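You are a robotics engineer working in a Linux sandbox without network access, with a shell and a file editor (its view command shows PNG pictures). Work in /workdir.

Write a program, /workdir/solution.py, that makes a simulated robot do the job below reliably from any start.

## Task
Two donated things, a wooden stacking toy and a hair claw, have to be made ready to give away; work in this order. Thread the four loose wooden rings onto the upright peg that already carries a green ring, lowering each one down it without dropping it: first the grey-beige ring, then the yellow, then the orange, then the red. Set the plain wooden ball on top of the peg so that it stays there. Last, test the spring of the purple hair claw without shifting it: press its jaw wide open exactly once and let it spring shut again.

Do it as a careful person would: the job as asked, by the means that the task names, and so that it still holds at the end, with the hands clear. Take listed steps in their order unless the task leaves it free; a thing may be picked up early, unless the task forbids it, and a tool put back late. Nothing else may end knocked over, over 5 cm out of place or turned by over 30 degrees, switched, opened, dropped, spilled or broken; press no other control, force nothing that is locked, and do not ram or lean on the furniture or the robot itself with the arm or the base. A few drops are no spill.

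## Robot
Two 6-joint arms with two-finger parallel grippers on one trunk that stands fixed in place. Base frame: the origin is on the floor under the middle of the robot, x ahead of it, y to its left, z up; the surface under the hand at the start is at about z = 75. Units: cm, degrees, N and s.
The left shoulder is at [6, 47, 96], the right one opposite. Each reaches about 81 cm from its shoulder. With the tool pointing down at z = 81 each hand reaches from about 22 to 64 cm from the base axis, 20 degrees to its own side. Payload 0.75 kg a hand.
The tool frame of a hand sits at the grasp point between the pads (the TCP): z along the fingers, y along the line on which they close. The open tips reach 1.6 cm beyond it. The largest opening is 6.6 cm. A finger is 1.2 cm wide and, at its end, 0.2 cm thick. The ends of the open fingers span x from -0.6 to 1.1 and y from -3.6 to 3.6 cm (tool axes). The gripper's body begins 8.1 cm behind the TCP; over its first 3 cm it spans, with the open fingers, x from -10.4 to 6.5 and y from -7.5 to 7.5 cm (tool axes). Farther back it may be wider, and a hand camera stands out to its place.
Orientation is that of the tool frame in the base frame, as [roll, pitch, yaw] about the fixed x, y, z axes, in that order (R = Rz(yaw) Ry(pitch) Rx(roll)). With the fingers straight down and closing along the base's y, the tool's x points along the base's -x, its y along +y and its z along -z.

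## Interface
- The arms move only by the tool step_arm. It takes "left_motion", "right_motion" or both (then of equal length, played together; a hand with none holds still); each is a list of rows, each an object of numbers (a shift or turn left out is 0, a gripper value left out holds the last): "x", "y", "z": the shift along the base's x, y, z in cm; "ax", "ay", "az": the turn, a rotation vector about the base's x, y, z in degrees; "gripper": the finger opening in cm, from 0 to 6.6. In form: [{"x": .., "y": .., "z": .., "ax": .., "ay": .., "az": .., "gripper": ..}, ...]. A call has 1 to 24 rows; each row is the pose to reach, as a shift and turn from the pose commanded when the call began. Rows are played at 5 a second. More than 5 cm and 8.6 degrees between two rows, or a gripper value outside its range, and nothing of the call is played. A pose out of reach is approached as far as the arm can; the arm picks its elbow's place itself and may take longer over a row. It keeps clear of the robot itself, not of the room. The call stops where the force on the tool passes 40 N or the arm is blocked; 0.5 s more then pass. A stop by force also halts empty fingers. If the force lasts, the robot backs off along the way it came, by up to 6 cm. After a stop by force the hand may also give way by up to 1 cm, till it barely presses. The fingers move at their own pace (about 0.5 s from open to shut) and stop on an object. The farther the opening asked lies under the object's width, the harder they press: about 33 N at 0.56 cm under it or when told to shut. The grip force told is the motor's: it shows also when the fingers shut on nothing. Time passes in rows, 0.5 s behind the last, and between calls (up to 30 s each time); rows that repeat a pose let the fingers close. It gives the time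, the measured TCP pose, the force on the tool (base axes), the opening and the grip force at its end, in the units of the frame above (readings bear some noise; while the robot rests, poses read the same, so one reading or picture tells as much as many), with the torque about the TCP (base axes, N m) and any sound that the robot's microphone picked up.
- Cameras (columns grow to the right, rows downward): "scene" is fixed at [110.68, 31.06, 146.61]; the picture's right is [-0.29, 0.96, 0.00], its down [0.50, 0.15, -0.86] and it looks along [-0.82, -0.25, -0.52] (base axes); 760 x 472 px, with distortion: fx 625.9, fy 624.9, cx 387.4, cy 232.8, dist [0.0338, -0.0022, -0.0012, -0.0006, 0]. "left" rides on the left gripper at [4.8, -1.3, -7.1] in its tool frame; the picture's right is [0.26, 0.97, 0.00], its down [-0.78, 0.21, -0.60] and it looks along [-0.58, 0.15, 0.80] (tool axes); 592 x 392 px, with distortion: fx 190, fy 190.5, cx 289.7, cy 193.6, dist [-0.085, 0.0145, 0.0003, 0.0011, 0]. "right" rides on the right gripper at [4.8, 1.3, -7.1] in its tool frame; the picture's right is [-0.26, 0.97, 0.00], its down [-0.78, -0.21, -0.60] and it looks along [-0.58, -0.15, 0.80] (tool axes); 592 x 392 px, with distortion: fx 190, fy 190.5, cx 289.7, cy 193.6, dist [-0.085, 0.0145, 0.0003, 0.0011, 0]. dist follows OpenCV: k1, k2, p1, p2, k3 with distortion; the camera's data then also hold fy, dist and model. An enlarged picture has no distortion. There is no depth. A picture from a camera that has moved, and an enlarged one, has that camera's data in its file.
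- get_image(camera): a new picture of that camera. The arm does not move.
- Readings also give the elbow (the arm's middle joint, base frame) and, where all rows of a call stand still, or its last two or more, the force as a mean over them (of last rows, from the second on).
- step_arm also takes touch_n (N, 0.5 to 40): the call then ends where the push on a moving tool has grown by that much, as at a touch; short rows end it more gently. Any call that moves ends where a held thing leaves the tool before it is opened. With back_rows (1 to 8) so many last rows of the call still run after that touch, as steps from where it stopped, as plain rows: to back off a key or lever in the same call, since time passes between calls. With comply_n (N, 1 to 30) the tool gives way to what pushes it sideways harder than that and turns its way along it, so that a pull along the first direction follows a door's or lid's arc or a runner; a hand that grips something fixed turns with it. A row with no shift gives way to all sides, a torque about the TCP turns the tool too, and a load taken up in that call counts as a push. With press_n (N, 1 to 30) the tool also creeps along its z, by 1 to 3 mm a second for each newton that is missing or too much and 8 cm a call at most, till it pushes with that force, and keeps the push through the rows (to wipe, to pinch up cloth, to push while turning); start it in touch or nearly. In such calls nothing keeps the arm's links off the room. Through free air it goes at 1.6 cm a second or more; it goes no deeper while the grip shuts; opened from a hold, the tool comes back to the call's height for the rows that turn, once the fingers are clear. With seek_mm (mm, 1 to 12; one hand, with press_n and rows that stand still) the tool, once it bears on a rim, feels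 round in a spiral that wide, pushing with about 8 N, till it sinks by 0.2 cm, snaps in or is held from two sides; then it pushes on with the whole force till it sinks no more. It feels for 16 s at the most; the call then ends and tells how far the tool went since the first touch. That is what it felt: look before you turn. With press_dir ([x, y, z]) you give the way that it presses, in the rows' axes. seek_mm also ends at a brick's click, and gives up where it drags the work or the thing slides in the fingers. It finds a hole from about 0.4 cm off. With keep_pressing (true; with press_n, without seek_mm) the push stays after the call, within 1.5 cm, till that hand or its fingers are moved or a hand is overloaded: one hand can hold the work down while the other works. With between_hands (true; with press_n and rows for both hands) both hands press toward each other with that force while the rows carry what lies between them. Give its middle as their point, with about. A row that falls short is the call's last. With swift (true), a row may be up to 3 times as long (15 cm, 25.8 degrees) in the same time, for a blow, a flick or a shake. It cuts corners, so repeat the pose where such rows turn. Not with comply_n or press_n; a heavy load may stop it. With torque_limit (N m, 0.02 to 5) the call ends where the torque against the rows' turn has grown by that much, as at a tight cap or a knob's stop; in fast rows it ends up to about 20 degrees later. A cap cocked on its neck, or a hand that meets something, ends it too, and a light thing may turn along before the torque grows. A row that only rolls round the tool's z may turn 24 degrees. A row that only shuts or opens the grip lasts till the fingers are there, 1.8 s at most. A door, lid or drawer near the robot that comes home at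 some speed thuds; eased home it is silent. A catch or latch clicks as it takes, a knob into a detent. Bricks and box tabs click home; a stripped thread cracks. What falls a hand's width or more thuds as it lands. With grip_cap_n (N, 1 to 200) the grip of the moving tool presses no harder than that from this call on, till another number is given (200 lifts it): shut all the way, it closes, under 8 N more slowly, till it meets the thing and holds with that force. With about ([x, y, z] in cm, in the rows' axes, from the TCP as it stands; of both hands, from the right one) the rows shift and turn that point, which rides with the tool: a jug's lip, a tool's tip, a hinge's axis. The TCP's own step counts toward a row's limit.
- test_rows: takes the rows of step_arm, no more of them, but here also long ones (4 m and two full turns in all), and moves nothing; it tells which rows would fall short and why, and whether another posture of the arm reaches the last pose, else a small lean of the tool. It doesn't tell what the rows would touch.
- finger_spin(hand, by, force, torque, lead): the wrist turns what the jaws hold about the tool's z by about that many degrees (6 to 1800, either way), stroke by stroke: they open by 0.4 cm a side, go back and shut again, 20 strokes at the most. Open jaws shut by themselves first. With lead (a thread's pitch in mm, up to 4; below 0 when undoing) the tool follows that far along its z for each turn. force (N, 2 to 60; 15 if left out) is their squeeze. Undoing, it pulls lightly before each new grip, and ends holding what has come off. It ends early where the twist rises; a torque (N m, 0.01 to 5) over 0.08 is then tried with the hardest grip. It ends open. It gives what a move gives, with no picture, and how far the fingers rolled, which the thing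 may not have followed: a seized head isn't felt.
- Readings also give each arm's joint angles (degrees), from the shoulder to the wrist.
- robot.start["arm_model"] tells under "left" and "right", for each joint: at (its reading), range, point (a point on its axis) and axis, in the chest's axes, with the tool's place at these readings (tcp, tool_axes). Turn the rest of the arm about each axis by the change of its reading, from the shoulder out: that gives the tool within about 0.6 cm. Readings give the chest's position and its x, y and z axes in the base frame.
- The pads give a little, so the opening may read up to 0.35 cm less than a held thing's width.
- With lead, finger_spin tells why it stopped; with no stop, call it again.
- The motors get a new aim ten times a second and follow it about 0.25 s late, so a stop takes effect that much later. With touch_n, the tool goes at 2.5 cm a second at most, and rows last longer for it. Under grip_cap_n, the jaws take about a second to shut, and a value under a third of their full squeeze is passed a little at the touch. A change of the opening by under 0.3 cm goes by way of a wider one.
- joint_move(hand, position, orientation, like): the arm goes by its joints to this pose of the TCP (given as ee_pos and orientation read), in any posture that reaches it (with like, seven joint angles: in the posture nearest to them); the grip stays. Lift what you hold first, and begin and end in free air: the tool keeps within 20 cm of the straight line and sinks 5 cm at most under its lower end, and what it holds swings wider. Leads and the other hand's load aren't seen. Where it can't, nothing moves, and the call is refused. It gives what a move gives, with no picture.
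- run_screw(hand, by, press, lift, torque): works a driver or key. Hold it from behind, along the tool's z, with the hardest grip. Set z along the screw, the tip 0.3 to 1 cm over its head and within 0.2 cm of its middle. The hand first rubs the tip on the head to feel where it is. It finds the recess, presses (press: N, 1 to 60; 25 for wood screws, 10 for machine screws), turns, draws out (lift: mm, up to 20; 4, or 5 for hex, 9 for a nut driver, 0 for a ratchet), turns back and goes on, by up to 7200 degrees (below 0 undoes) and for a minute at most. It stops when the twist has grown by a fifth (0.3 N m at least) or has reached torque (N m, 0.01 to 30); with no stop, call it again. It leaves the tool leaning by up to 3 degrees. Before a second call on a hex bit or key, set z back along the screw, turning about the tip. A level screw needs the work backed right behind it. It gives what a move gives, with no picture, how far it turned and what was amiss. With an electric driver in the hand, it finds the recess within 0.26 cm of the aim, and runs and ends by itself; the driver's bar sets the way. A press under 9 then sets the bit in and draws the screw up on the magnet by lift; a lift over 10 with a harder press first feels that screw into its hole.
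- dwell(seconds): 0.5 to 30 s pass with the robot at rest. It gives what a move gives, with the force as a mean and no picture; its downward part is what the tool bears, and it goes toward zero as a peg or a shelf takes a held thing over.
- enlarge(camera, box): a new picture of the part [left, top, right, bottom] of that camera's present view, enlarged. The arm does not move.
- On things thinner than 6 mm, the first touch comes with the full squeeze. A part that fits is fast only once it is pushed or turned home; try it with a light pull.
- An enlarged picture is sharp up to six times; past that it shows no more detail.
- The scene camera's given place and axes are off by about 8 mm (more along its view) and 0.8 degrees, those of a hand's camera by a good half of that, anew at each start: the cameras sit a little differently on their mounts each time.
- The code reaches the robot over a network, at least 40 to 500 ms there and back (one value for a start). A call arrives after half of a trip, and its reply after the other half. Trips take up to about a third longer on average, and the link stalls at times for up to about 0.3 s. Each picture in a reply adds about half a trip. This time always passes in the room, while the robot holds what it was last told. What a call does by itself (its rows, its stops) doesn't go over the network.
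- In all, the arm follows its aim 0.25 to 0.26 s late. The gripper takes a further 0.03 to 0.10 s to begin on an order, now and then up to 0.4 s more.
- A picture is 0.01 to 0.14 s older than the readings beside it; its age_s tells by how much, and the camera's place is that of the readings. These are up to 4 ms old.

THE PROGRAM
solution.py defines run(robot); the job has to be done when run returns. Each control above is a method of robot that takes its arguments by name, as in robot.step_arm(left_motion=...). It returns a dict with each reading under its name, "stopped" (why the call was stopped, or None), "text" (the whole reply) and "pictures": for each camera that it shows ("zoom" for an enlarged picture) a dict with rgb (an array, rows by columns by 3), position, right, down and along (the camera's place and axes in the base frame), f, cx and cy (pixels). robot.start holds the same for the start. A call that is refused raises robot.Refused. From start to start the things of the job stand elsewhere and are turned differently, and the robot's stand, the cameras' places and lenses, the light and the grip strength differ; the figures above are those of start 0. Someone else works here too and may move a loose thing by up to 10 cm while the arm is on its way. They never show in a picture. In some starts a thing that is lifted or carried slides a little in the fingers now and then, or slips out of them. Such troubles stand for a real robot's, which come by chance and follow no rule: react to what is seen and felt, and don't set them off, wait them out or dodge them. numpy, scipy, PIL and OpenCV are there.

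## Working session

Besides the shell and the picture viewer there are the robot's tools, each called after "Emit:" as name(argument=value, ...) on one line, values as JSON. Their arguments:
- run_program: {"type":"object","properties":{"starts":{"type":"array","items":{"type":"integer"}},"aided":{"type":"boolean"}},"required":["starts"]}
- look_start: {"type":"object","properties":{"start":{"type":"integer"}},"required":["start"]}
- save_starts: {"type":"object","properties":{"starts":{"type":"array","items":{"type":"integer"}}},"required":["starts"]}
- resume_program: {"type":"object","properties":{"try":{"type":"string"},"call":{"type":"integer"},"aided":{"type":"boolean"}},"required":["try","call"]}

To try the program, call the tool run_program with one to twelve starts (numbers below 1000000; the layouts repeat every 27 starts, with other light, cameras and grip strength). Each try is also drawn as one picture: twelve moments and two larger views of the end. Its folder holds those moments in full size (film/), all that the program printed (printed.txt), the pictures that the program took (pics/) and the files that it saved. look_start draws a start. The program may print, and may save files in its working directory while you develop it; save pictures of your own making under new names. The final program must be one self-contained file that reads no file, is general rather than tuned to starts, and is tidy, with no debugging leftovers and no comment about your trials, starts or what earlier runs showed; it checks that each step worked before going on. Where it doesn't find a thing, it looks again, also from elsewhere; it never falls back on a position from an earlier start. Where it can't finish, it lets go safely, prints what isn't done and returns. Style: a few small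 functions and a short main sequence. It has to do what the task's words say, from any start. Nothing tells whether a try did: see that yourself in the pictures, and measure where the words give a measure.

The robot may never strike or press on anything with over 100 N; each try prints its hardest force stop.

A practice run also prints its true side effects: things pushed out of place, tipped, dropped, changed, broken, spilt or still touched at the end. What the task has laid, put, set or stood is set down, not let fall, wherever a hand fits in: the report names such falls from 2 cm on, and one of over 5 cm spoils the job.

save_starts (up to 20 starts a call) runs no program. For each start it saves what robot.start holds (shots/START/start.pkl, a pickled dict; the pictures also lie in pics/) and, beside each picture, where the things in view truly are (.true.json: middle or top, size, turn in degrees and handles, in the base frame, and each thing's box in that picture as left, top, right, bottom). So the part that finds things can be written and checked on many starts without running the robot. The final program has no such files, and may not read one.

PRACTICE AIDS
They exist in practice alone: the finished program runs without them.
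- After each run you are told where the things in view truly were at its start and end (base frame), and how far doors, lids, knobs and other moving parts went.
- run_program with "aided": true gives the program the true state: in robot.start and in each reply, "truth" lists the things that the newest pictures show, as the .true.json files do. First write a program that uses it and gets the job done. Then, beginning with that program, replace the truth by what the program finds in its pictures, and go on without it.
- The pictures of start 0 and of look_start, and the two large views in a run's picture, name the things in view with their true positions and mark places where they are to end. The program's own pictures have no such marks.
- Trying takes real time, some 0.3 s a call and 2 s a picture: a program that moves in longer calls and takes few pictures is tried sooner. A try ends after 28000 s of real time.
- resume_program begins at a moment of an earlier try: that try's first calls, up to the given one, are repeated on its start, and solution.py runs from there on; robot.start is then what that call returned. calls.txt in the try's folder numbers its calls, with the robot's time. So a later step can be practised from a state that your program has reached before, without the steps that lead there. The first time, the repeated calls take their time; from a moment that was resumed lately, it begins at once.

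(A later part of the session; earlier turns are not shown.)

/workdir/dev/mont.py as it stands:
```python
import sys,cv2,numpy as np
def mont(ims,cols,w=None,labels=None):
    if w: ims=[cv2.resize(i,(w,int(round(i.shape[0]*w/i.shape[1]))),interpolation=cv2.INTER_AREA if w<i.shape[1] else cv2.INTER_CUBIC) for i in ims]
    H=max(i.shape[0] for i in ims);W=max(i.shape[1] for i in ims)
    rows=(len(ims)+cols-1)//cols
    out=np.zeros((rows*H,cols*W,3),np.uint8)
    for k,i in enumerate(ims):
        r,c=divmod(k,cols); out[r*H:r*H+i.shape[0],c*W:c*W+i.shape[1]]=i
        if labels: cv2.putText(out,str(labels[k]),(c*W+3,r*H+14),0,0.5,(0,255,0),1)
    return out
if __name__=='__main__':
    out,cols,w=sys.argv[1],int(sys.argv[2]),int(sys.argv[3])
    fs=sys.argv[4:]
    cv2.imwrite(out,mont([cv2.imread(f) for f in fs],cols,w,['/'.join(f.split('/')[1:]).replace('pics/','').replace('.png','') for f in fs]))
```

View /workdir/view/a.png

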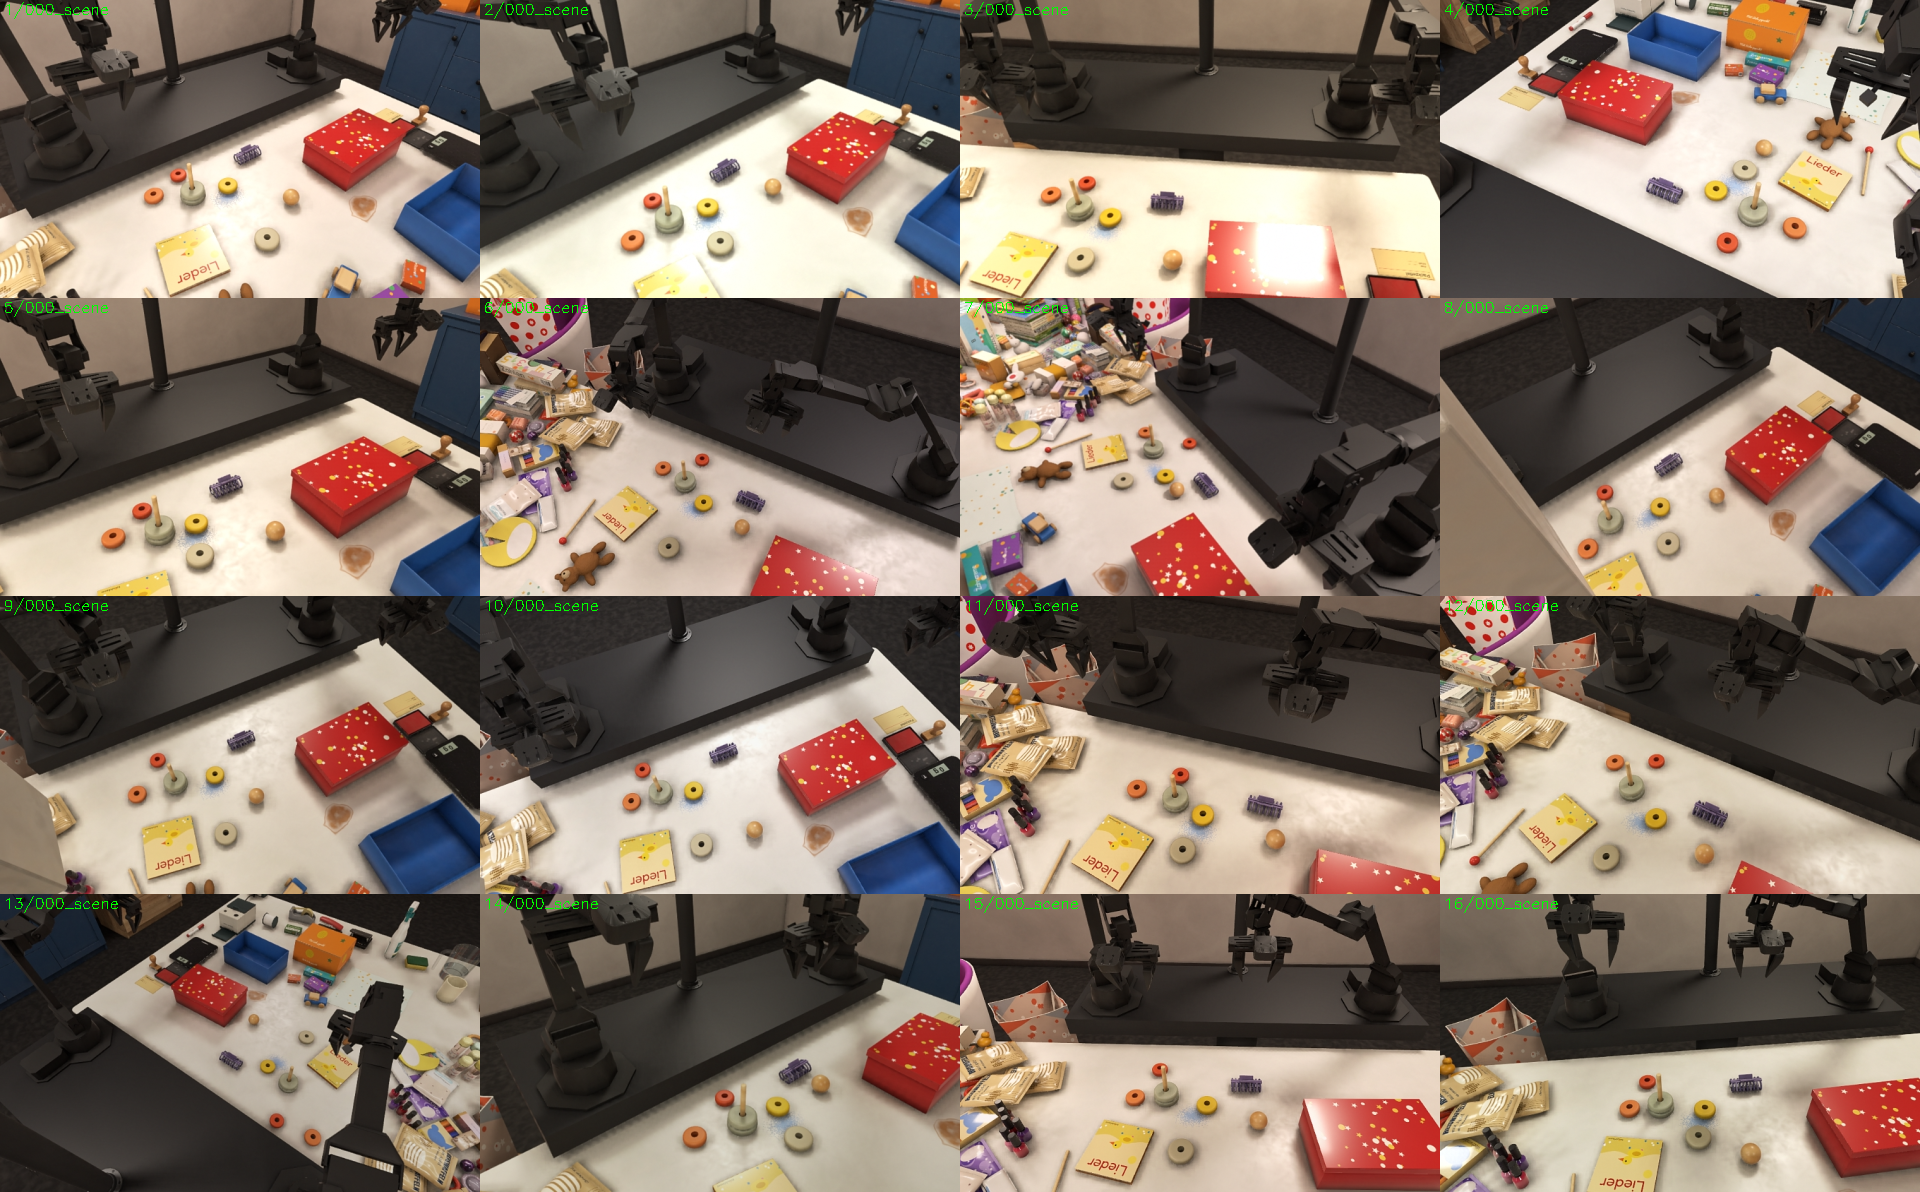

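View /workdir/view/b.png

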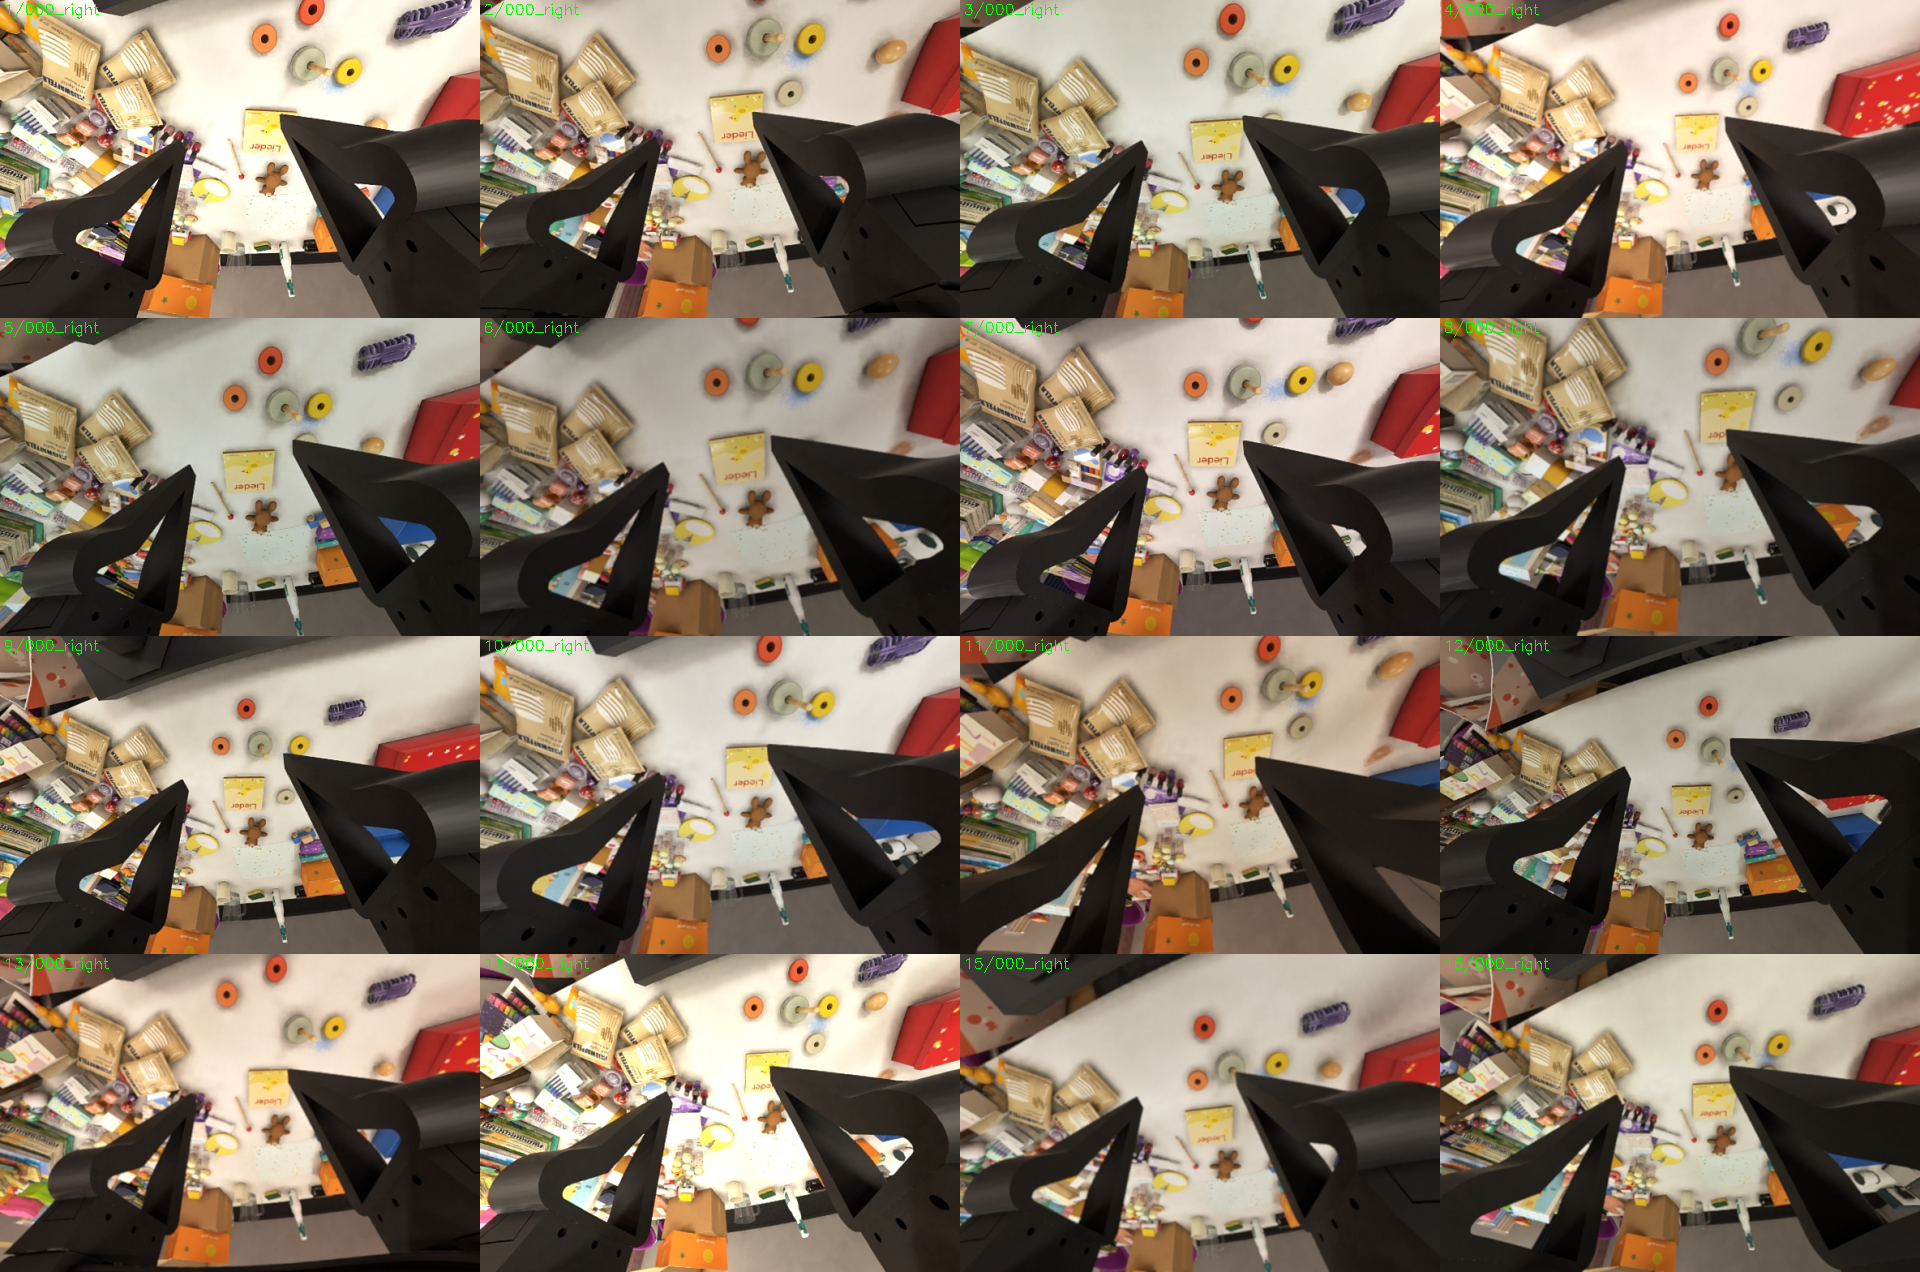

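```bash
cd /workdir; cat > dev/mounts.py <<'E'
import pickle,numpy as np
from scipy.spatial.transform import Rotation as Rot
np.set_printoptions(precision=2,suppress=True,linewidth=200)
for s in range(40):
    d=pickle.load(open(f'shots/{s}/start.pkl','rb'))
    for h in ['right']:
        R=Rot.from_euler('xyz',d[h+'_orientation'],degrees=True).as_matrix();p=np.array(d[h+'_ee_pos']);c=d['pictures'][h]
        print(s,R.T@(c['position']-p),R.T@c['right'],R.T@c['along'],c['f'],c['cx'],c['cy'],c['fy'],c['dist'][:2],c['rgb'].shape,d['pictures']['scene']['rgb'].shape,d[h+'_width'])
E
python3 dev/mounts.py
cat > solution.py <<'E'
import numpy as np, pickle
def proj(c,p):
    d=np.array(p)-c['position']; z=d@c['along']
    return c['cx']+c['f']*(d@c['right'])/z, c['cy']+c['f']*(d@c['down'])/z
def run(robot):
    s=robot.start
    print(s['truth'])
    c=s['pictures']['scene']
    tr=s['truth']
    if isinstance(tr,dict): tr=tr['things']
    for t in tr:
        if any(w in t['name'] for w in ['peg','ball','claw','ring']):
            u,v=proj(c,t['centre'])
            r=robot.enlarge(camera='scene',box=[int(u-60),int(v-45),int(u+60),int(v+45)])
            print(t['name'],r['text'],{k:(v if k!='rgb' else v.shape) for k,v in r['pictures']['zoom'].items()})
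E
```

```text
0 [ 4.94  1.28 -7.04] [-0.26  0.97 -0.  ] [-0.58 -0.15  0.8 ] 190.0 289.7 193.6 190.5 [-0.09  0.01] (392, 592, 3) (472, 760, 3) 6.61
1 [ 4.75  1.19 -7.04] [-0.26  0.97  0.  ] [-0.58 -0.15  0.8 ] 190.0 289.7 193.6 190.5 [-0.09  0.01] (392, 592, 3) (472, 760, 3) 6.57
2 [ 4.76  1.2  -7.06] [-0.26  0.97 -0.  ] [-0.58 -0.15  0.8 ] 190.0 289.7 193.6 190.5 [-0.09  0.01] (392, 592, 3) (472, 760, 3) 6.59
3 [ 4.95  1.3  -7.02] [-0.26  0.97 -0.  ] [-0.58 -0.15  0.8 ] 190.0 289.7 193.6 190.5 [-0.09  0.01] (392, 592, 3) (472, 760, 3) 6.58
4 [ 4.73  1.28 -7.06] [-0.26  0.97 -0.  ] [-0.58 -0.15  0.8 ] 190.0 289.7 193.6 190.5 [-0.09  0.01] (392, 592, 3) (472, 760, 3) 6.6
5 [ 4.71  1.29 -7.02] [-0.26  0.97  0.  ] [-0.58 -0.15  0.8 ] 190.0 289.7 193.6 190.5 [-0.09  0.01] (392, 592, 3) (472, 760, 3) 6.61
6 [ 4.84  1.15 -7.03] [-0.26  0.97  0.  ] [-0.58 -0.15  0.8 ] 190.0 289.7 193.6 190.5 [-0.09  0.01] (392, 592, 3) (472, 760, 3) 6.61
7 [ 4.74  1.33 -7.05] [-0.26  0.97  0.  ] [-0.58 -0.15  0.8 ] 190.0 289.7 193.6 190.5 [-0.09  0.01] (392, 592, 3) (472, 760, 3) 6.6
8 [ 4.8   1.39 -7.02] [-0.26  0.97 -0.  ] [-0.58 -0.15  0.8 ] 190.0 289.7 193.6 190.5 [-0.09  0.01] (392, 592, 3) (472, 760, 3) 6.63
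9 [ 4.72  1.32 -7.06] [-0.26  0.97 -0.  ] [-0.58 -0.15  0.8 ] 190.0 289.7 193.6 190.5 [-0.09  0.01] (392, 592, 3) (472, 760, 3) 6.6
10 [ 4.88  1.34 -7.02] [-0.26  0.97  0.  ] [-0.58 -0.15  0.8 ] 190.0 289.7 193.6 190.5 [-0.09  0.01] (392, 592, 3) (472, 760, 3) 6.61
11 [ 4.88  1.37 -7.06] [-0.26  0.97  0.  ] [-0.58 -0.15  0.8 ] 190.0 289.7 193.6 190.5 [-0.09  0.01] (392, 592, 3) (472, 760, 3) 6.59
12 [ 4.69  1.22 -7.04] [-0.26  0.97  0.  ] [-0.58 -0.15  0.8 ] 190.0 289.7 193.6 190.5 [-0.09  0.01] (392, 592, 3) (472, 760, 3) 6.59
13 [ 4.83  1.37 -7.02] [-0.26  0.97 -0.  ] [-0.58 -0.15  0.8 ] 190.0 289.7 193.6 190.5 [-0.09  0.01] (392, 592, 3) (472, 760, 3) 6.61
14 [ 4.83  1.18 -7.04] [-0.26  0.97  0.  ] [-0.58 -0.15  0.8 ] 190.0 289.7 193.6 190.5 [-0.09  0.01] (392, 592, 3) (472, 760, 3) 6.61
15 [ 4.82  1.4  -7.06] [-0.26  0.97 -0.  ] [-0.58 -0.15  0.8 ] 190.0 289.7 193.6 190.5 [-0.09  0.01] (392, 592, 3) (472, 760, 3) 6.57
16 [ 4.93  1.26 -7.  ] [-0.26  0.97 -0.  ] [-0.58 -0.15  0.8 ] 190.0 289.7 193.6 190.5 [-0.09  0.01] (392, 592, 3) (472, 760, 3) 6.6
17 [ 4.88  1.26 -7.04] [-0.26  0.97 -0.  ] [-0.58 -0.15  0.8 ] 190.0 289.7 193.6 190.5 [-0.09  0.01] (392, 592, 3) (472, 760, 3) 6.59
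18 [ 4.73  1.33 -7.04] [-0.26  0.97  0.  ] [-0.58 -0.15  0.8 ] 190.0 289.7 193.6 190.5 [-0.09  0.01] (392, 592, 3) (472, 760, 3) 6.6
19 [ 4.75  1.35 -7.06] [-0.26  0.97  0.  ] [-0.57 -0.15  0.8 ] 190.0 289.7 193.6 190.5 [-0.09  0.01] (392, 592, 3) (472, 760, 3) 6.59
20 [ 4.85  1.21 -7.02] [-0.25  0.97 -0.  ] [-0.58 -0.15  0.8 ] 190.0 289.7 193.6 190.5 [-0.09  0.01] (392, 592, 3) (472, 760, 3) 6.6
21 [ 4.92  1.28 -7.06] [-0.26  0.97 -0.  ] [-0.58 -0.15  0.8 ] 190.0 289.7 193.6 190.5 [-0.09  0.01] (392, 592, 3) (472, 760, 3) 6.59
22 [ 4.82  1.19 -7.03] [-0.26  0.97  0.  ] [-0.58 -0.15  0.8 ] 190.0 289.7 193.6 190.5 [-0.09  0.01] (392, 592, 3) (472, 760, 3) 6.59
23 [ 4.77  1.22 -7.06] [-0.25  0.97  0.  ] [-0.58 -0.15  0.8 ] 190.0 289.7 193.6 190.5 [-0.09  0.01] (392, 592, 3) (472, 760, 3) 6.6
24 [ 4.79  1.38 -7.05] [-0.25  0.97  0.  ] [-0.58 -0.15  0.8 ] 190.0 289.7 193.6 190.5 [-0.09  0.01] (392, 592, 3) (472, 760, 3) 6.59
25 [ 4.79  1.37 -7.06] [-0.26  0.97  0.  ] [-0.57 -0.15  0.8 ] 190.0 289.7 193.6 190.5 [-0.09  0.01] (392, 592, 3) (472, 760, 3) 6.59
26 [ 4.7   1.31 -7.03] [-0.26  0.97  0.  ] [-0.58 -0.15  0.8 ] 190.0 289.7 193.6 190.5 [-0.09  0.01] (392, 592, 3) (472, 760, 3) 6.6
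27 [ 4.89  1.22 -7.02] [-0.26  0.97  0.  ] [-0.58 -0.15  0.8 ] 190.0 289.7 193.6 190.5 [-0.09  0.01] (392, 592, 3) (472, 760, 3) 6.61
28 [ 4.81  1.17 -7.06] [-0.26  0.97 -0.  ] [-0.58 -0.15  0.8 ] 190.0 289.7 193.6 190.5 [-0.09  0.01] (392, 592, 3) (472, 760, 3) 6.6
29 [ 4.8   1.16 -7.03] [-0.26  0.97  0.  ] [-0.58 -0.15  0.8 ] 190.0 289.7 193.6 190.5 [-0.09  0.01] (392, 592, 3) (472, 760, 3) 6.59
30 [ 4.75  1.39 -7.04] [-0.26  0.97  0.  ] [-0.58 -0.15  0.8 ] 190.0 289.7 193.6 190.5 [-0.09  0.01] (392, 592, 3) (472, 760, 3) 6.61
31 [ 4.71  1.22 -7.01] [-0.26  0.97  0.  ] [-0.58 -0.15  0.8 ] 190.0 289.7 193.6 190.5 [-0.09  0.01] (392, 592, 3) (472, 760, 3) 6.62
32 [ 4.87  1.19 -7.05] [-0.26  0.97 -0.  ] [-0.58 -0.15  0.8 ] 190.0 289.7 193.6 190.5 [-0.09  0.01] (392, 592, 3) (472, 760, 3) 6.62
33 [ 4.89  1.27 -7.04] [-0.26  0.97 -0.  ] [-0.58 -0.15  0.8 ] 190.0 289.7 193.6 190.5 [-0.09  0.01] (392, 592, 3) (472, 760, 3) 6.57
34 [ 4.93  1.26 -7.05] [-0.26  0.97 -0.  ] [-0.58 -0.15  0.8 ] 190.0 289.7 193.6 190.5 [-0.09  0.01] (392, 592, 3) (472, 760, 3) 6.58
35 [ 4.68  1.27 -7.05] [-0.26  0.97 -0.  ] [-0.58 -0.15  0.8 ] 190.0 289.7 193.6 190.5 [-0.09  0.01] (392, 592, 3) (472, 760, 3) 6.61
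36 [ 4.72  1.29 -7.05] [-0.26  0.97  0.  ] [-0.58 -0.15  0.8 ] 190.0 289.7 193.6 190.5 [-0.09  0.01] (392, 592, 3) (472, 760, 3) 6.6
37 [ 4.89  1.23 -7.07] [-0.26  0.97  0.  ] [-0.58 -0.15  0.8 ] 190.0 289.7 193.6 190.5 [-0.09  0.01] (392, 592, 3) (472, 760, 3) 6.61
38 [ 4.83  1.19 -7.02] [-0.26  0.97  0.  ] [-0.58 -0.15  0.8 ] 190.0 289.7 193.6 190.5 [-0.09  0.01] (392, 592, 3) (472, 760, 3) 6.62
39 [ 4.88  1.35 -7.01] [-0.26  0.97  0.  ] [-0.58 -0.15  0.8 ] 190.0 289.7 193.6 190.5 [-0.09  0.01] (392, 592, 3) (472, 760, 3) 6.59
```

Emit:
run_program(starts=[14], aided=true)

```text
start 14: the program ran to its end; ended at 4 s after 9 calls; force stops 0; side effects: none; picture: runs/003_start14/film.png
truly, at the start (base frame, cm): stacking ring middle [45.4, -16.4, 75.9], turned -32.0 degrees; stacking peg middle [34.0, -23.0, 81.3], turned -90.0 degrees; stacking ring middle [35.6, -12.9, 75.9], turned 119.0 degrees; stacking ring middle [30.6, -34.1, 75.9], turned -162.0 degrees; stacking ring middle [25.2, -21.2, 75.9], turned 105.0 degrees; wooden ball middle [37.6, 0.6, 77.2], turned -48.0 degrees; hair claw jaw middle [30.8, 0.0, 76.7], turned to -0.0 degrees (shut 0.0, open 60.0); hair claw middle [28.4, 0.0, 77.2], turned -90.0 degrees; stacking ring middle [34.0, -23.0, 77.7], turned -90.0 degrees; gift box lid middle [49.9, 27.0, 83.9], turned -88.0 degrees; nail polish bottle cap middle [48.1, -56.7, 79.5], turned -90.0 degrees; nail polish bottle cap middle [45.1, -61.8, 79.5], turned -90.0 degrees; nail polish bottle cap middle [47.5, -59.7, 79.5], turned -90.0 degrees; nail polish bottle cap middle [42.7, -63.9, 79.5], turned -90.0 degrees; nail polish bottle cap middle [50.8, -58.2, 79.5], turned -90.0 degrees; nail polish bottle cap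 middle [52.3, -55.5, 79.5], turned -90.0 degrees
truly, at the end (base frame, cm): stacking ring middle [45.4, -16.4, 75.9], turned -32.0 degrees; stacking peg middle [34.0, -23.0, 81.3], turned -90.0 degrees; stacking ring middle [35.6, -12.9, 75.9], turned 119.0 degrees; stacking ring middle [30.6, -34.1, 75.9], turned -162.0 degrees; stacking ring middle [25.2, -21.2, 75.9], turned 105.0 degrees; wooden ball middle [37.6, 0.6, 77.2], turned -48.0 degrees; hair claw jaw middle [30.8, 0.0, 76.7], turned to -0.0 degrees (shut 0.0, open 60.0); hair claw middle [28.4, 0.0, 77.2], turned -90.0 degrees; stacking ring middle [34.0, -23.0, 77.7], turned -90.0 degrees; gift box lid middle [49.9, 27.0, 83.9], turned -88.0 degrees; nail polish bottle cap middle [48.1, -56.7, 79.5], turned -90.0 degrees; nail polish bottle cap middle [45.1, -61.8, 79.5], turned -90.0 degrees; nail polish bottle cap middle [47.5, -59.7, 79.5], turned -90.0 degrees; nail polish bottle cap middle [42.7, -63.9, 79.5], turned -90.0 degrees; nail polish bottle cap middle [50.8, -58.2, 79.5], turned -90.0 degrees; nail polish bottle cap middle [52.3, -55.5, 79.5], turned -90.0 degrees
truly, parts that move: hair claw jaw turns from 0 (shut) to 60 (open) degrees: -0 at the start, -0 to -0 on the way, -0 at the end
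 5.25 times; it has an f, cx and cy of its own {'position': array([ 78.2 , -63.17, 141.07]), 'right': array([0.6277, 0.7785, 0.    ]), 'down': array([ 0.4438, -0.3578, -0.8216]), 'along': array([-0.6396,  0.5157, -0.57  ]), 'f': 3014.1, 'cx': 256.0, 'cy': -311.5, 'age_s': 0.062, 'rgb': (473, 760, 3)}
stacking ring 5.25 times; it has an f, cx and cy of its own {'position': array([ 78.2 , -63.17, 141.07]), 'right': array([0.6277, 0.7785, 0.    ]), 'down': array([ 0.4438, -0.3578, -0.8216]), 'along': array([-0.6396,  0.5157, -0.57  ]), 'f': 3014.1, 'cx': -32.3, 'cy': -316.6, 'age_s': 0.101, 'rgb': (473, 760, 3)}
stacking ring 5.26 times; it has an f, cx and cy of its own {'position': array([ 78.2 , -63.17, 141.07]), 'right': array([0.6277, 0.7785, 0.    ]), 'down': array([ 0.4438, -0.3578, -0.8216]), 'along': array([-0.6396,  0.5157, -0.57  ]), 'f': 3019.6, 'cx': 644.5, 'cy': -564.1, 'age_s': 0.072, 'rgb': (473, 760, 3)}
stacking ring 5.25 times; it has an f, cx and cy of its own {'position': array([ 78.2 , -63.17, 141.07]), 'right': array([0.6277, 0.7785, 0.    ]), 'down': array([ 0.4438, -0.3578, -0.8216]), 'along': array([-0.6396,  0.5157, -0.57  ]), 'f': 3011.4, 'cx': 403.0, 'cy': -248.1, 'age_s': 0.054, 'rgb': (473, 760, 3)}
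wooden ball 5.25 times; it has an f, cx and cy of its own {'position': array([ 78.2 , -63.17, 141.07]), 'right': array([0.6277, 0.7785, 0.    ]), 'down': array([ 0.4438, -0.3578, -0.8216]), 'along': array([-0.6396,  0.5157, -0.57  ]), 'f': 3011.4, 'cx': -376.7, 'cy': -127.3, 'age_s': 0.072, 'rgb': (473, 760, 3)}
hair claw jaw 5.25 times; it has an f, cx and cy of its own {'position': array([ 78.2 , -63.17, 141.07]), 'right': array([0.6277, 0.7785, 0.    ]), 'down': array([ 0.4438, -0.3578, -0.8216]), 'along': array([-0.6396,  0.5157, -0.57  ]), 'f': 3011.4, 'cx': -204.8, 'cy': -43.4, 'age_s': 0.091, 'rgb': (473, 760, 3)}
hair claw 5.24 times; it has an f, cx and cy of its own {'position': array([ 78.2 , -63.17, 141.07]), 'right': array([0.6277, 0.7785, 0.    ]), 'down': array([ 0.4438, -0.3578, -0.8216]), 'along': array([-0.6396,  0.5157, -0.57  ]), 'f': 3008.7, 'cx': -152.0, 'cy': 4.1, 'age_s': 0.073, 'rgb': (473, 760, 3)}
stacking ring 5.26 times; it has an f, cx and cy of its own {'position': array([ 78.2 , -63.17, 141.07]), 'right': array([0.6277, 0.7785, 0.    ]), 'down': array([ 0.4438, -0.3578, -0.8216]), 'along': array([-0.6396,  0.5157, -0.57  ]), 'f': 3016.8, 'cx': 255.9, 'cy': -401.3, 'age_s': 0.091, 'rgb': (473, 760, 3)}
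```

```bash
cd /workdir; ls -R runs | head -60; head -c 1500 runs/003_start14/printed.txt; cat runs/003_start14/calls.txt; python3 dev/mont.py view/a.png 3 640 runs/003_start14/pics/*zoom*.png
```

```text
runs:
003_start14

runs/003_start14:
calls.txt
film
film.png
pics
printed.txt
solution.py

runs/003_start14/film:
00_0s.png
01_0s.png
02_0s.png
03_0s.png
04_0s.png
05_0s.png
06_4s.png
07_4s.png
08_4s.png
09_4s.png
10_4s.png
11_4s.png

runs/003_start14/pics:
000_left.json
000_left.png
000_right.json
000_right.png
000_scene.json
000_scene.png
001_zoom.json
001_zoom.png
002_zoom.json
002_zoom.png
003_zoom.json
003_zoom.png
004_zoom.json
004_zoom.png
005_zoom.json
005_zoom.png
006_zoom.json
006_zoom.png
007_zoom.json
007_zoom.png
008_zoom.json
008_zoom.png
009_zoom.json
009_zoom.png
[{'name': 'stacking ring', 'centre': [45.4, -16.4, 75.9], 'size': [6.4, 6.1, 1.8], 'yaw': -32.0, 'tilt': 0, 'foot_top_z': [75.0, 76.8]}, {'name': 'stacking peg', 'centre': [34.0, -23.0, 81.3], 'size': [7.2, 7.2, 12.6], 'yaw': -90.0, 'tilt': 0, 'foot_top_z': [75.0, 87.6]}, {'name': 'stacking ring', 'centre': [35.6, -12.9, 75.9], 'size': [5.8, 5.5, 1.8], 'yaw': 119.0, 'tilt': 0, 'foot_top_z': [75.0, 76.8]}, {'name': 'stacking ring', 'centre': [30.6, -34.1, 75.9], 'size': [5.4, 5.1, 1.8], 'yaw': -162.0, 'tilt': 0, 'foot_top_z': [75.0, 76.8]}, {'name': 'stacking ring', 'centre': [25.2, -21.2, 75.9], 'size': [4.9, 4.7, 1.8], 'yaw': 105.0, 'tilt': 0, 'foot_top_z': [75.0, 76.8]}, {'name': 'wooden ball', 'centre': [37.6, 0.6, 77.2], 'size': [4.6, 4.6, 4.5], 'yaw': -48.0, 'tilt': 0, 'foot_top_z': [75.0, 79.5]}, {'name': 'hair claw jaw', 'centre': [30.8, 0.0, 76.7], 'moves': 'turns', 'axis': [0.0, -1.0, 0.0], 'pivot': [29.6, 0.0, 78.1], 'now': -0.0, 'shut_open': [0.0, 60.0]}, {'name': 'hair claw', 'centre':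 [28.4, 0.0, 77.2], 'size': [9.0, 2.3, 4.4], 'yaw': -90.0, 'tilt': 0, 'foot_top_z': [75.0, 79.4]}, {'name': 'stacking ring', 'centre': [34.0, -23.0, 77.7], 'size': [6.8, 6.5, 1.8], 'yaw': -90.0, 'tilt': 0, 'foot_top_z': [76.8, 78.6]}, {'name': 'gift box lid', 'centre': [49.9, 27.0, 83.9], 'size': [28.0, 18.0, 2.0], 'yaw': -88.0, 'tilt': 0, 'foot_top_z': [82.9, 84.9]}, {'name': 'nail polish bottle cap', 'centre': [48.1, -56.7, 79.5], 'size': [1.6, 1.6, 6.0], 'yaw': -90.0, 'tilt': 0, '1 0.2 s enlarge
2 0.7 s enlarge
3 1.1 s enlarge
4 1.6 s enlarge
5 2.0 s enlarge
6 2.4 s enlarge
7 2.8 s enlarge
8 3.3 s enlarge
9 3.7 s enlarge
```

View /workdir/view/a.png

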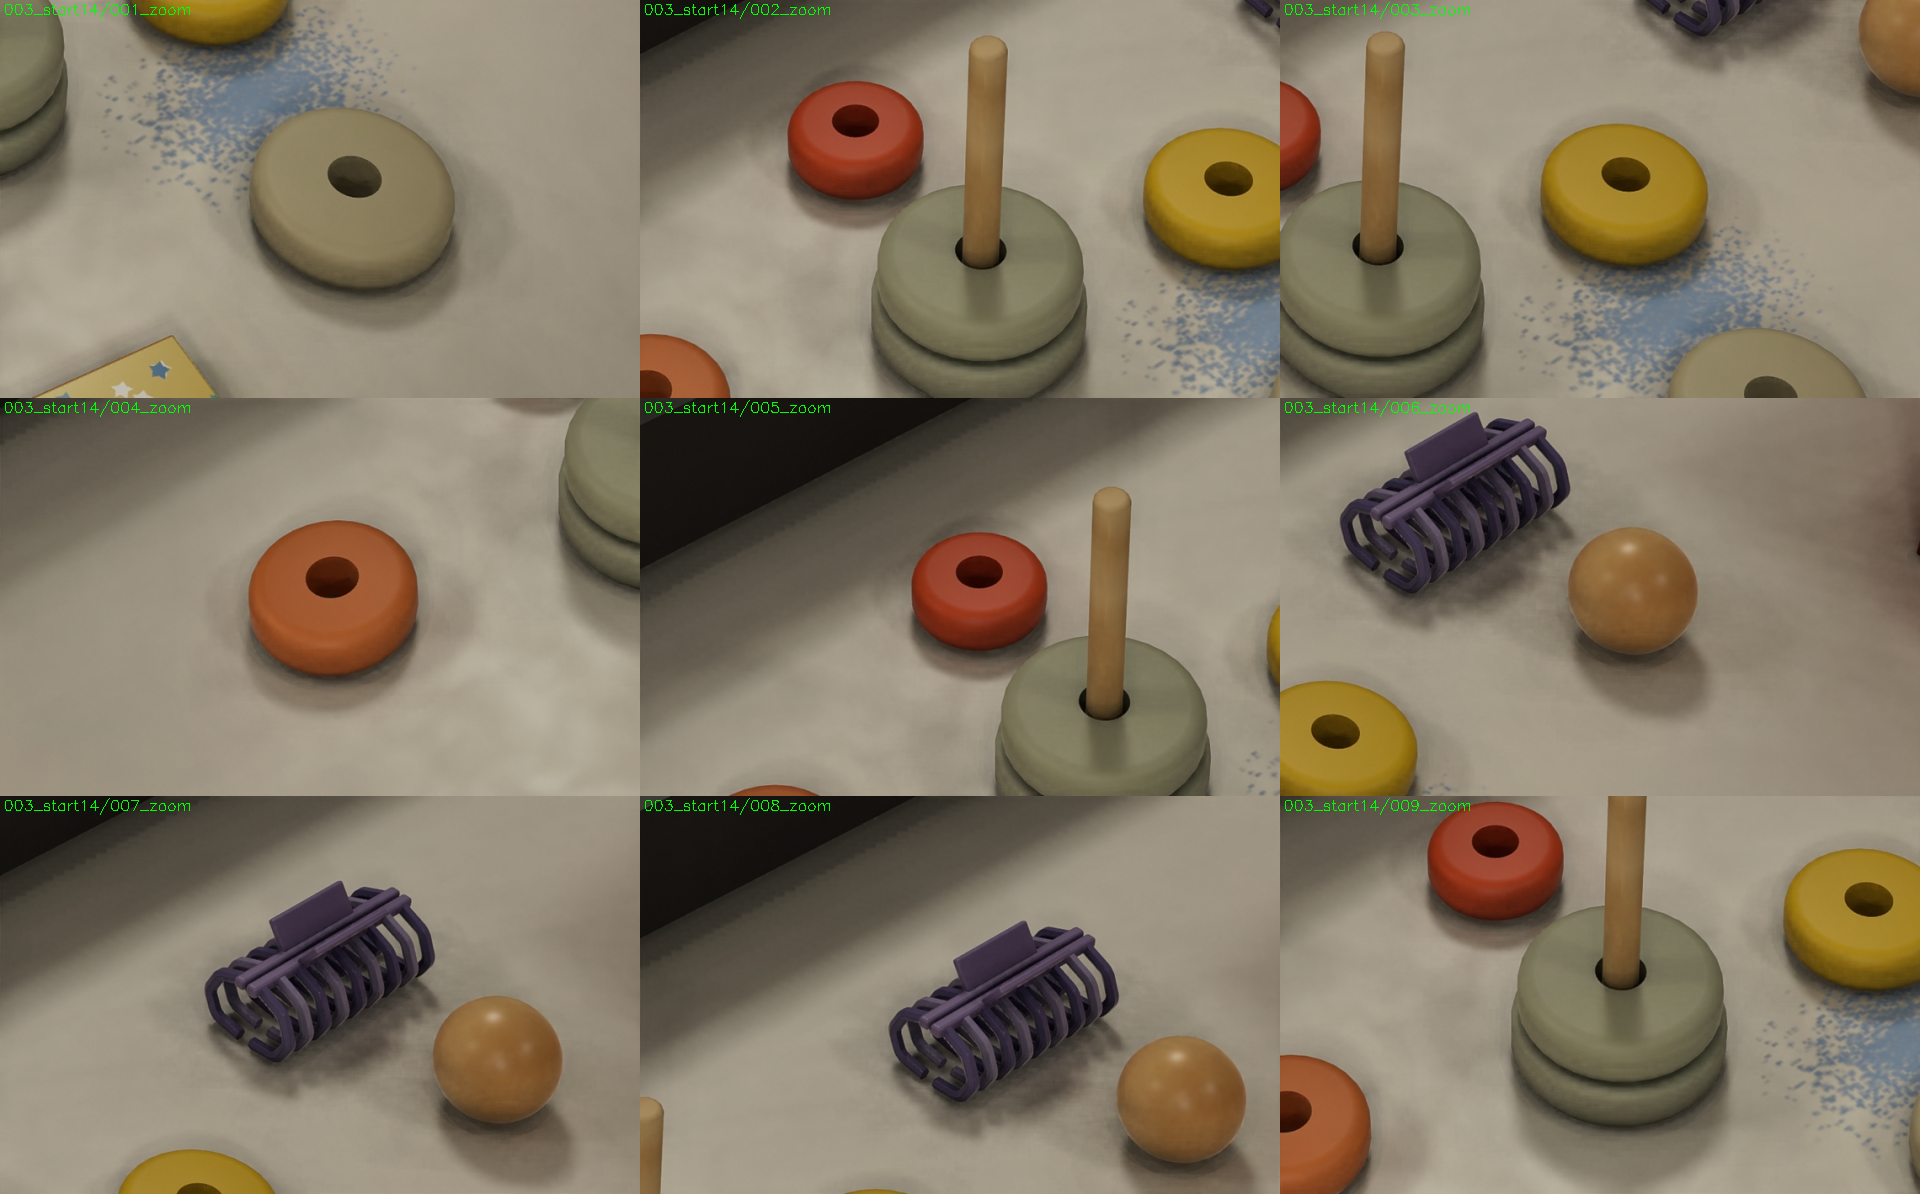

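```bash
cd /workdir; cat > dev/base.py <<'E'
import numpy as np, pickle, time, cv2
from scipy.spatial.transform import Rotation as Rot
np.set_printoptions(precision=2,suppress=True,linewidth=200)
DOWN=np.diag([-1.,1,-1])
def Rz(a): return Rot.from_euler('z',a,degrees=True).as_matrix()
def Ry(a): return Rot.from_euler('y',a,degrees=True).as_matrix()
def Rx(a): return Rot.from_euler('x',a,degrees=True).as_matrix()
LOG=[]
def rec(tag,r):
    d={k:v for k,v in r.items() if k!='pictures'}
    d['tag']=tag
    d['pictures']={c:dict(p) for c,p in r.get('pictures',{}).items()}
    LOG.append(d); return r
def dump(): pickle.dump(LOG,open('log.pkl','wb'))
class Arm:
    def __init__(s,robot,h): s.r=robot; s.h=h; s.last=robot.start
    @property
    def p(s): return np.array(s.last[s.h+'_ee_pos'])
    @property
    def R(s): return Rot.from_euler('xyz',s.last[s.h+'_orientation'],degrees=True).as_matrix()
    def step(s,d=(0,0,0),rv=(0,0,0),g=None,v=3.0,hold=0,tag='step',**kw):
        d=np.array(d,float);rv=np.array(rv,float)
        n=int(max(1,np.ceil(np.linalg.norm(d)/v),np.ceil(np.linalg.norm(rv)/8)))
        k=int(np.ceil(n/(24-hold))); n=int(np.ceil(n/k))
        for _ in range(k):
            rows=[dict(zip(['x','y','z','ax','ay','az'],map(float,np.r_[d,rv]/k*min(i+1,n)/n))) for i in range(n+hold)]
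            if g is not None:
                for r in rows: r['gripper']=g
            s.last=rec(tag,s.r.step_arm(**{s.h+'_motion':rows},**kw)); LOG[-1]['cmd']=np.r_[d,rv]/k
            if s.last['stopped']: print('STOP',s.last['stopped']); break
        return s.last
    def goto(s,p,R=None,it=1,**kw):
        for _ in range(it):
            rv=Rot.from_matrix(R@s.R.T).as_rotvec(degrees=True) if R is not None else (0,0,0)
            s.step(np.array(p)-s.p,rv,**kw)
    def pic(s,tag='pic',cam=None):
        r=rec(tag,s.r.get_image(camera=cam or s.h)); LOG[-1]['state']={k:v for k,v in s.last.items() if k not in('pictures','arm_model')}; return r
    def zoom(s,box,tag='zoom',cam=None):
        r=rec(tag,s.r.enlarge(camera=cam or s.h,box=[int(b) for b in box])); LOG[-1]['state']={k:v for k,v in s.last.items() if k not in('pictures','arm_model')}; return r
def proj(c,p):
    d=np.array(p)-c['position']; z=d@c['along']
    return np.array([c['cx']+c['f']*(d@c['right'])/z, c['cy']+c['f']*(d@c['down'])/z])
def szoom(a,p,w=60,tag='scene'):
    u,v=proj(a.r.start['pictures']['scene'],p)
    return a.zoom([max(0,u-w),max(0,v-w*.62),min(760,u+w),min(472,v+w*.62)],tag,'scene')
def things(r):
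    out={}
    for t in r['truth']:
        n=t['name']
        if n=='stacking ring':
            sz=max(t['size']); n=min({'green':6.8,'beige':6.4,'yellow':5.8,'orange':5.4,'red':4.9}.items(),key=lambda kv:abs(kv[1]-sz))[0]
        out[n]=t
    return out
E
cat > dev/e1.py <<'E'
def run(robot):
    try: main(robot)
    finally: dump()
def main(robot):
    rec('start',robot.start)
    a=Arm(robot,'right'); T=things(robot.start); peg=np.array(T['stacking peg']['centre'])
    t=time.time(); a.goto([peg[0]-6,peg[1],100],DOWN); print(time.time()-t,a.last['text'],list(a.last['pictures']))
    t=time.time(); r=a.pic(); print(time.time()-t,r['text'],list(r))
    szoom(a,a.p+[0,0,7],110)
    r=a.zoom([180,110,420,250]); print(r['text'])
    a.step(g=3.0,hold=3); a.zoom([180,110,420,250])
    a.step(g=0.0,hold=3); a.zoom([180,110,420,250]); print(a.last['text'])
    a.step(g=6.6,hold=3)
    for yaw in [60,120,180]:
        a.goto([peg[0],peg[1],95],Rz(yaw)@DOWN); print(yaw,a.p,a.last['right_orientation'],a.last['right_joint angles']); a.pic(); szoom(a,a.p+[0,0,7],110)
    a.goto([peg[0],peg[1],95],Rz(90)@DOWN)
    cl=np.array(T['hair claw jaw']['pivot'])
    a.goto([cl[0],cl[1]-6,95],Rz(90)@DOWN)
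    a.goto([cl[0]-1,cl[1]-7,84],Rz(90)@DOWN,it=2); a.pic(); a.zoom([180,90,420,270])
    a.goto([cl[0],cl[1]-6,95],Rz(90)@DOWN)
    a.goto([peg[0]-2,peg[1],98],DOWN,it=2)
    for ax in range(3):
        for s in [.2]*6+[-.2]*10+[.2]*4:
            d=np.zeros(3); d[ax]=s; p=a.p; a.step(d,tag='small'); print(ax,s,a.p-p,a.last['right_orientation'],a.last['right_wrist_force'])
E
cat dev/base.py dev/e1.py > solution.py
```

```text
(no output)
```

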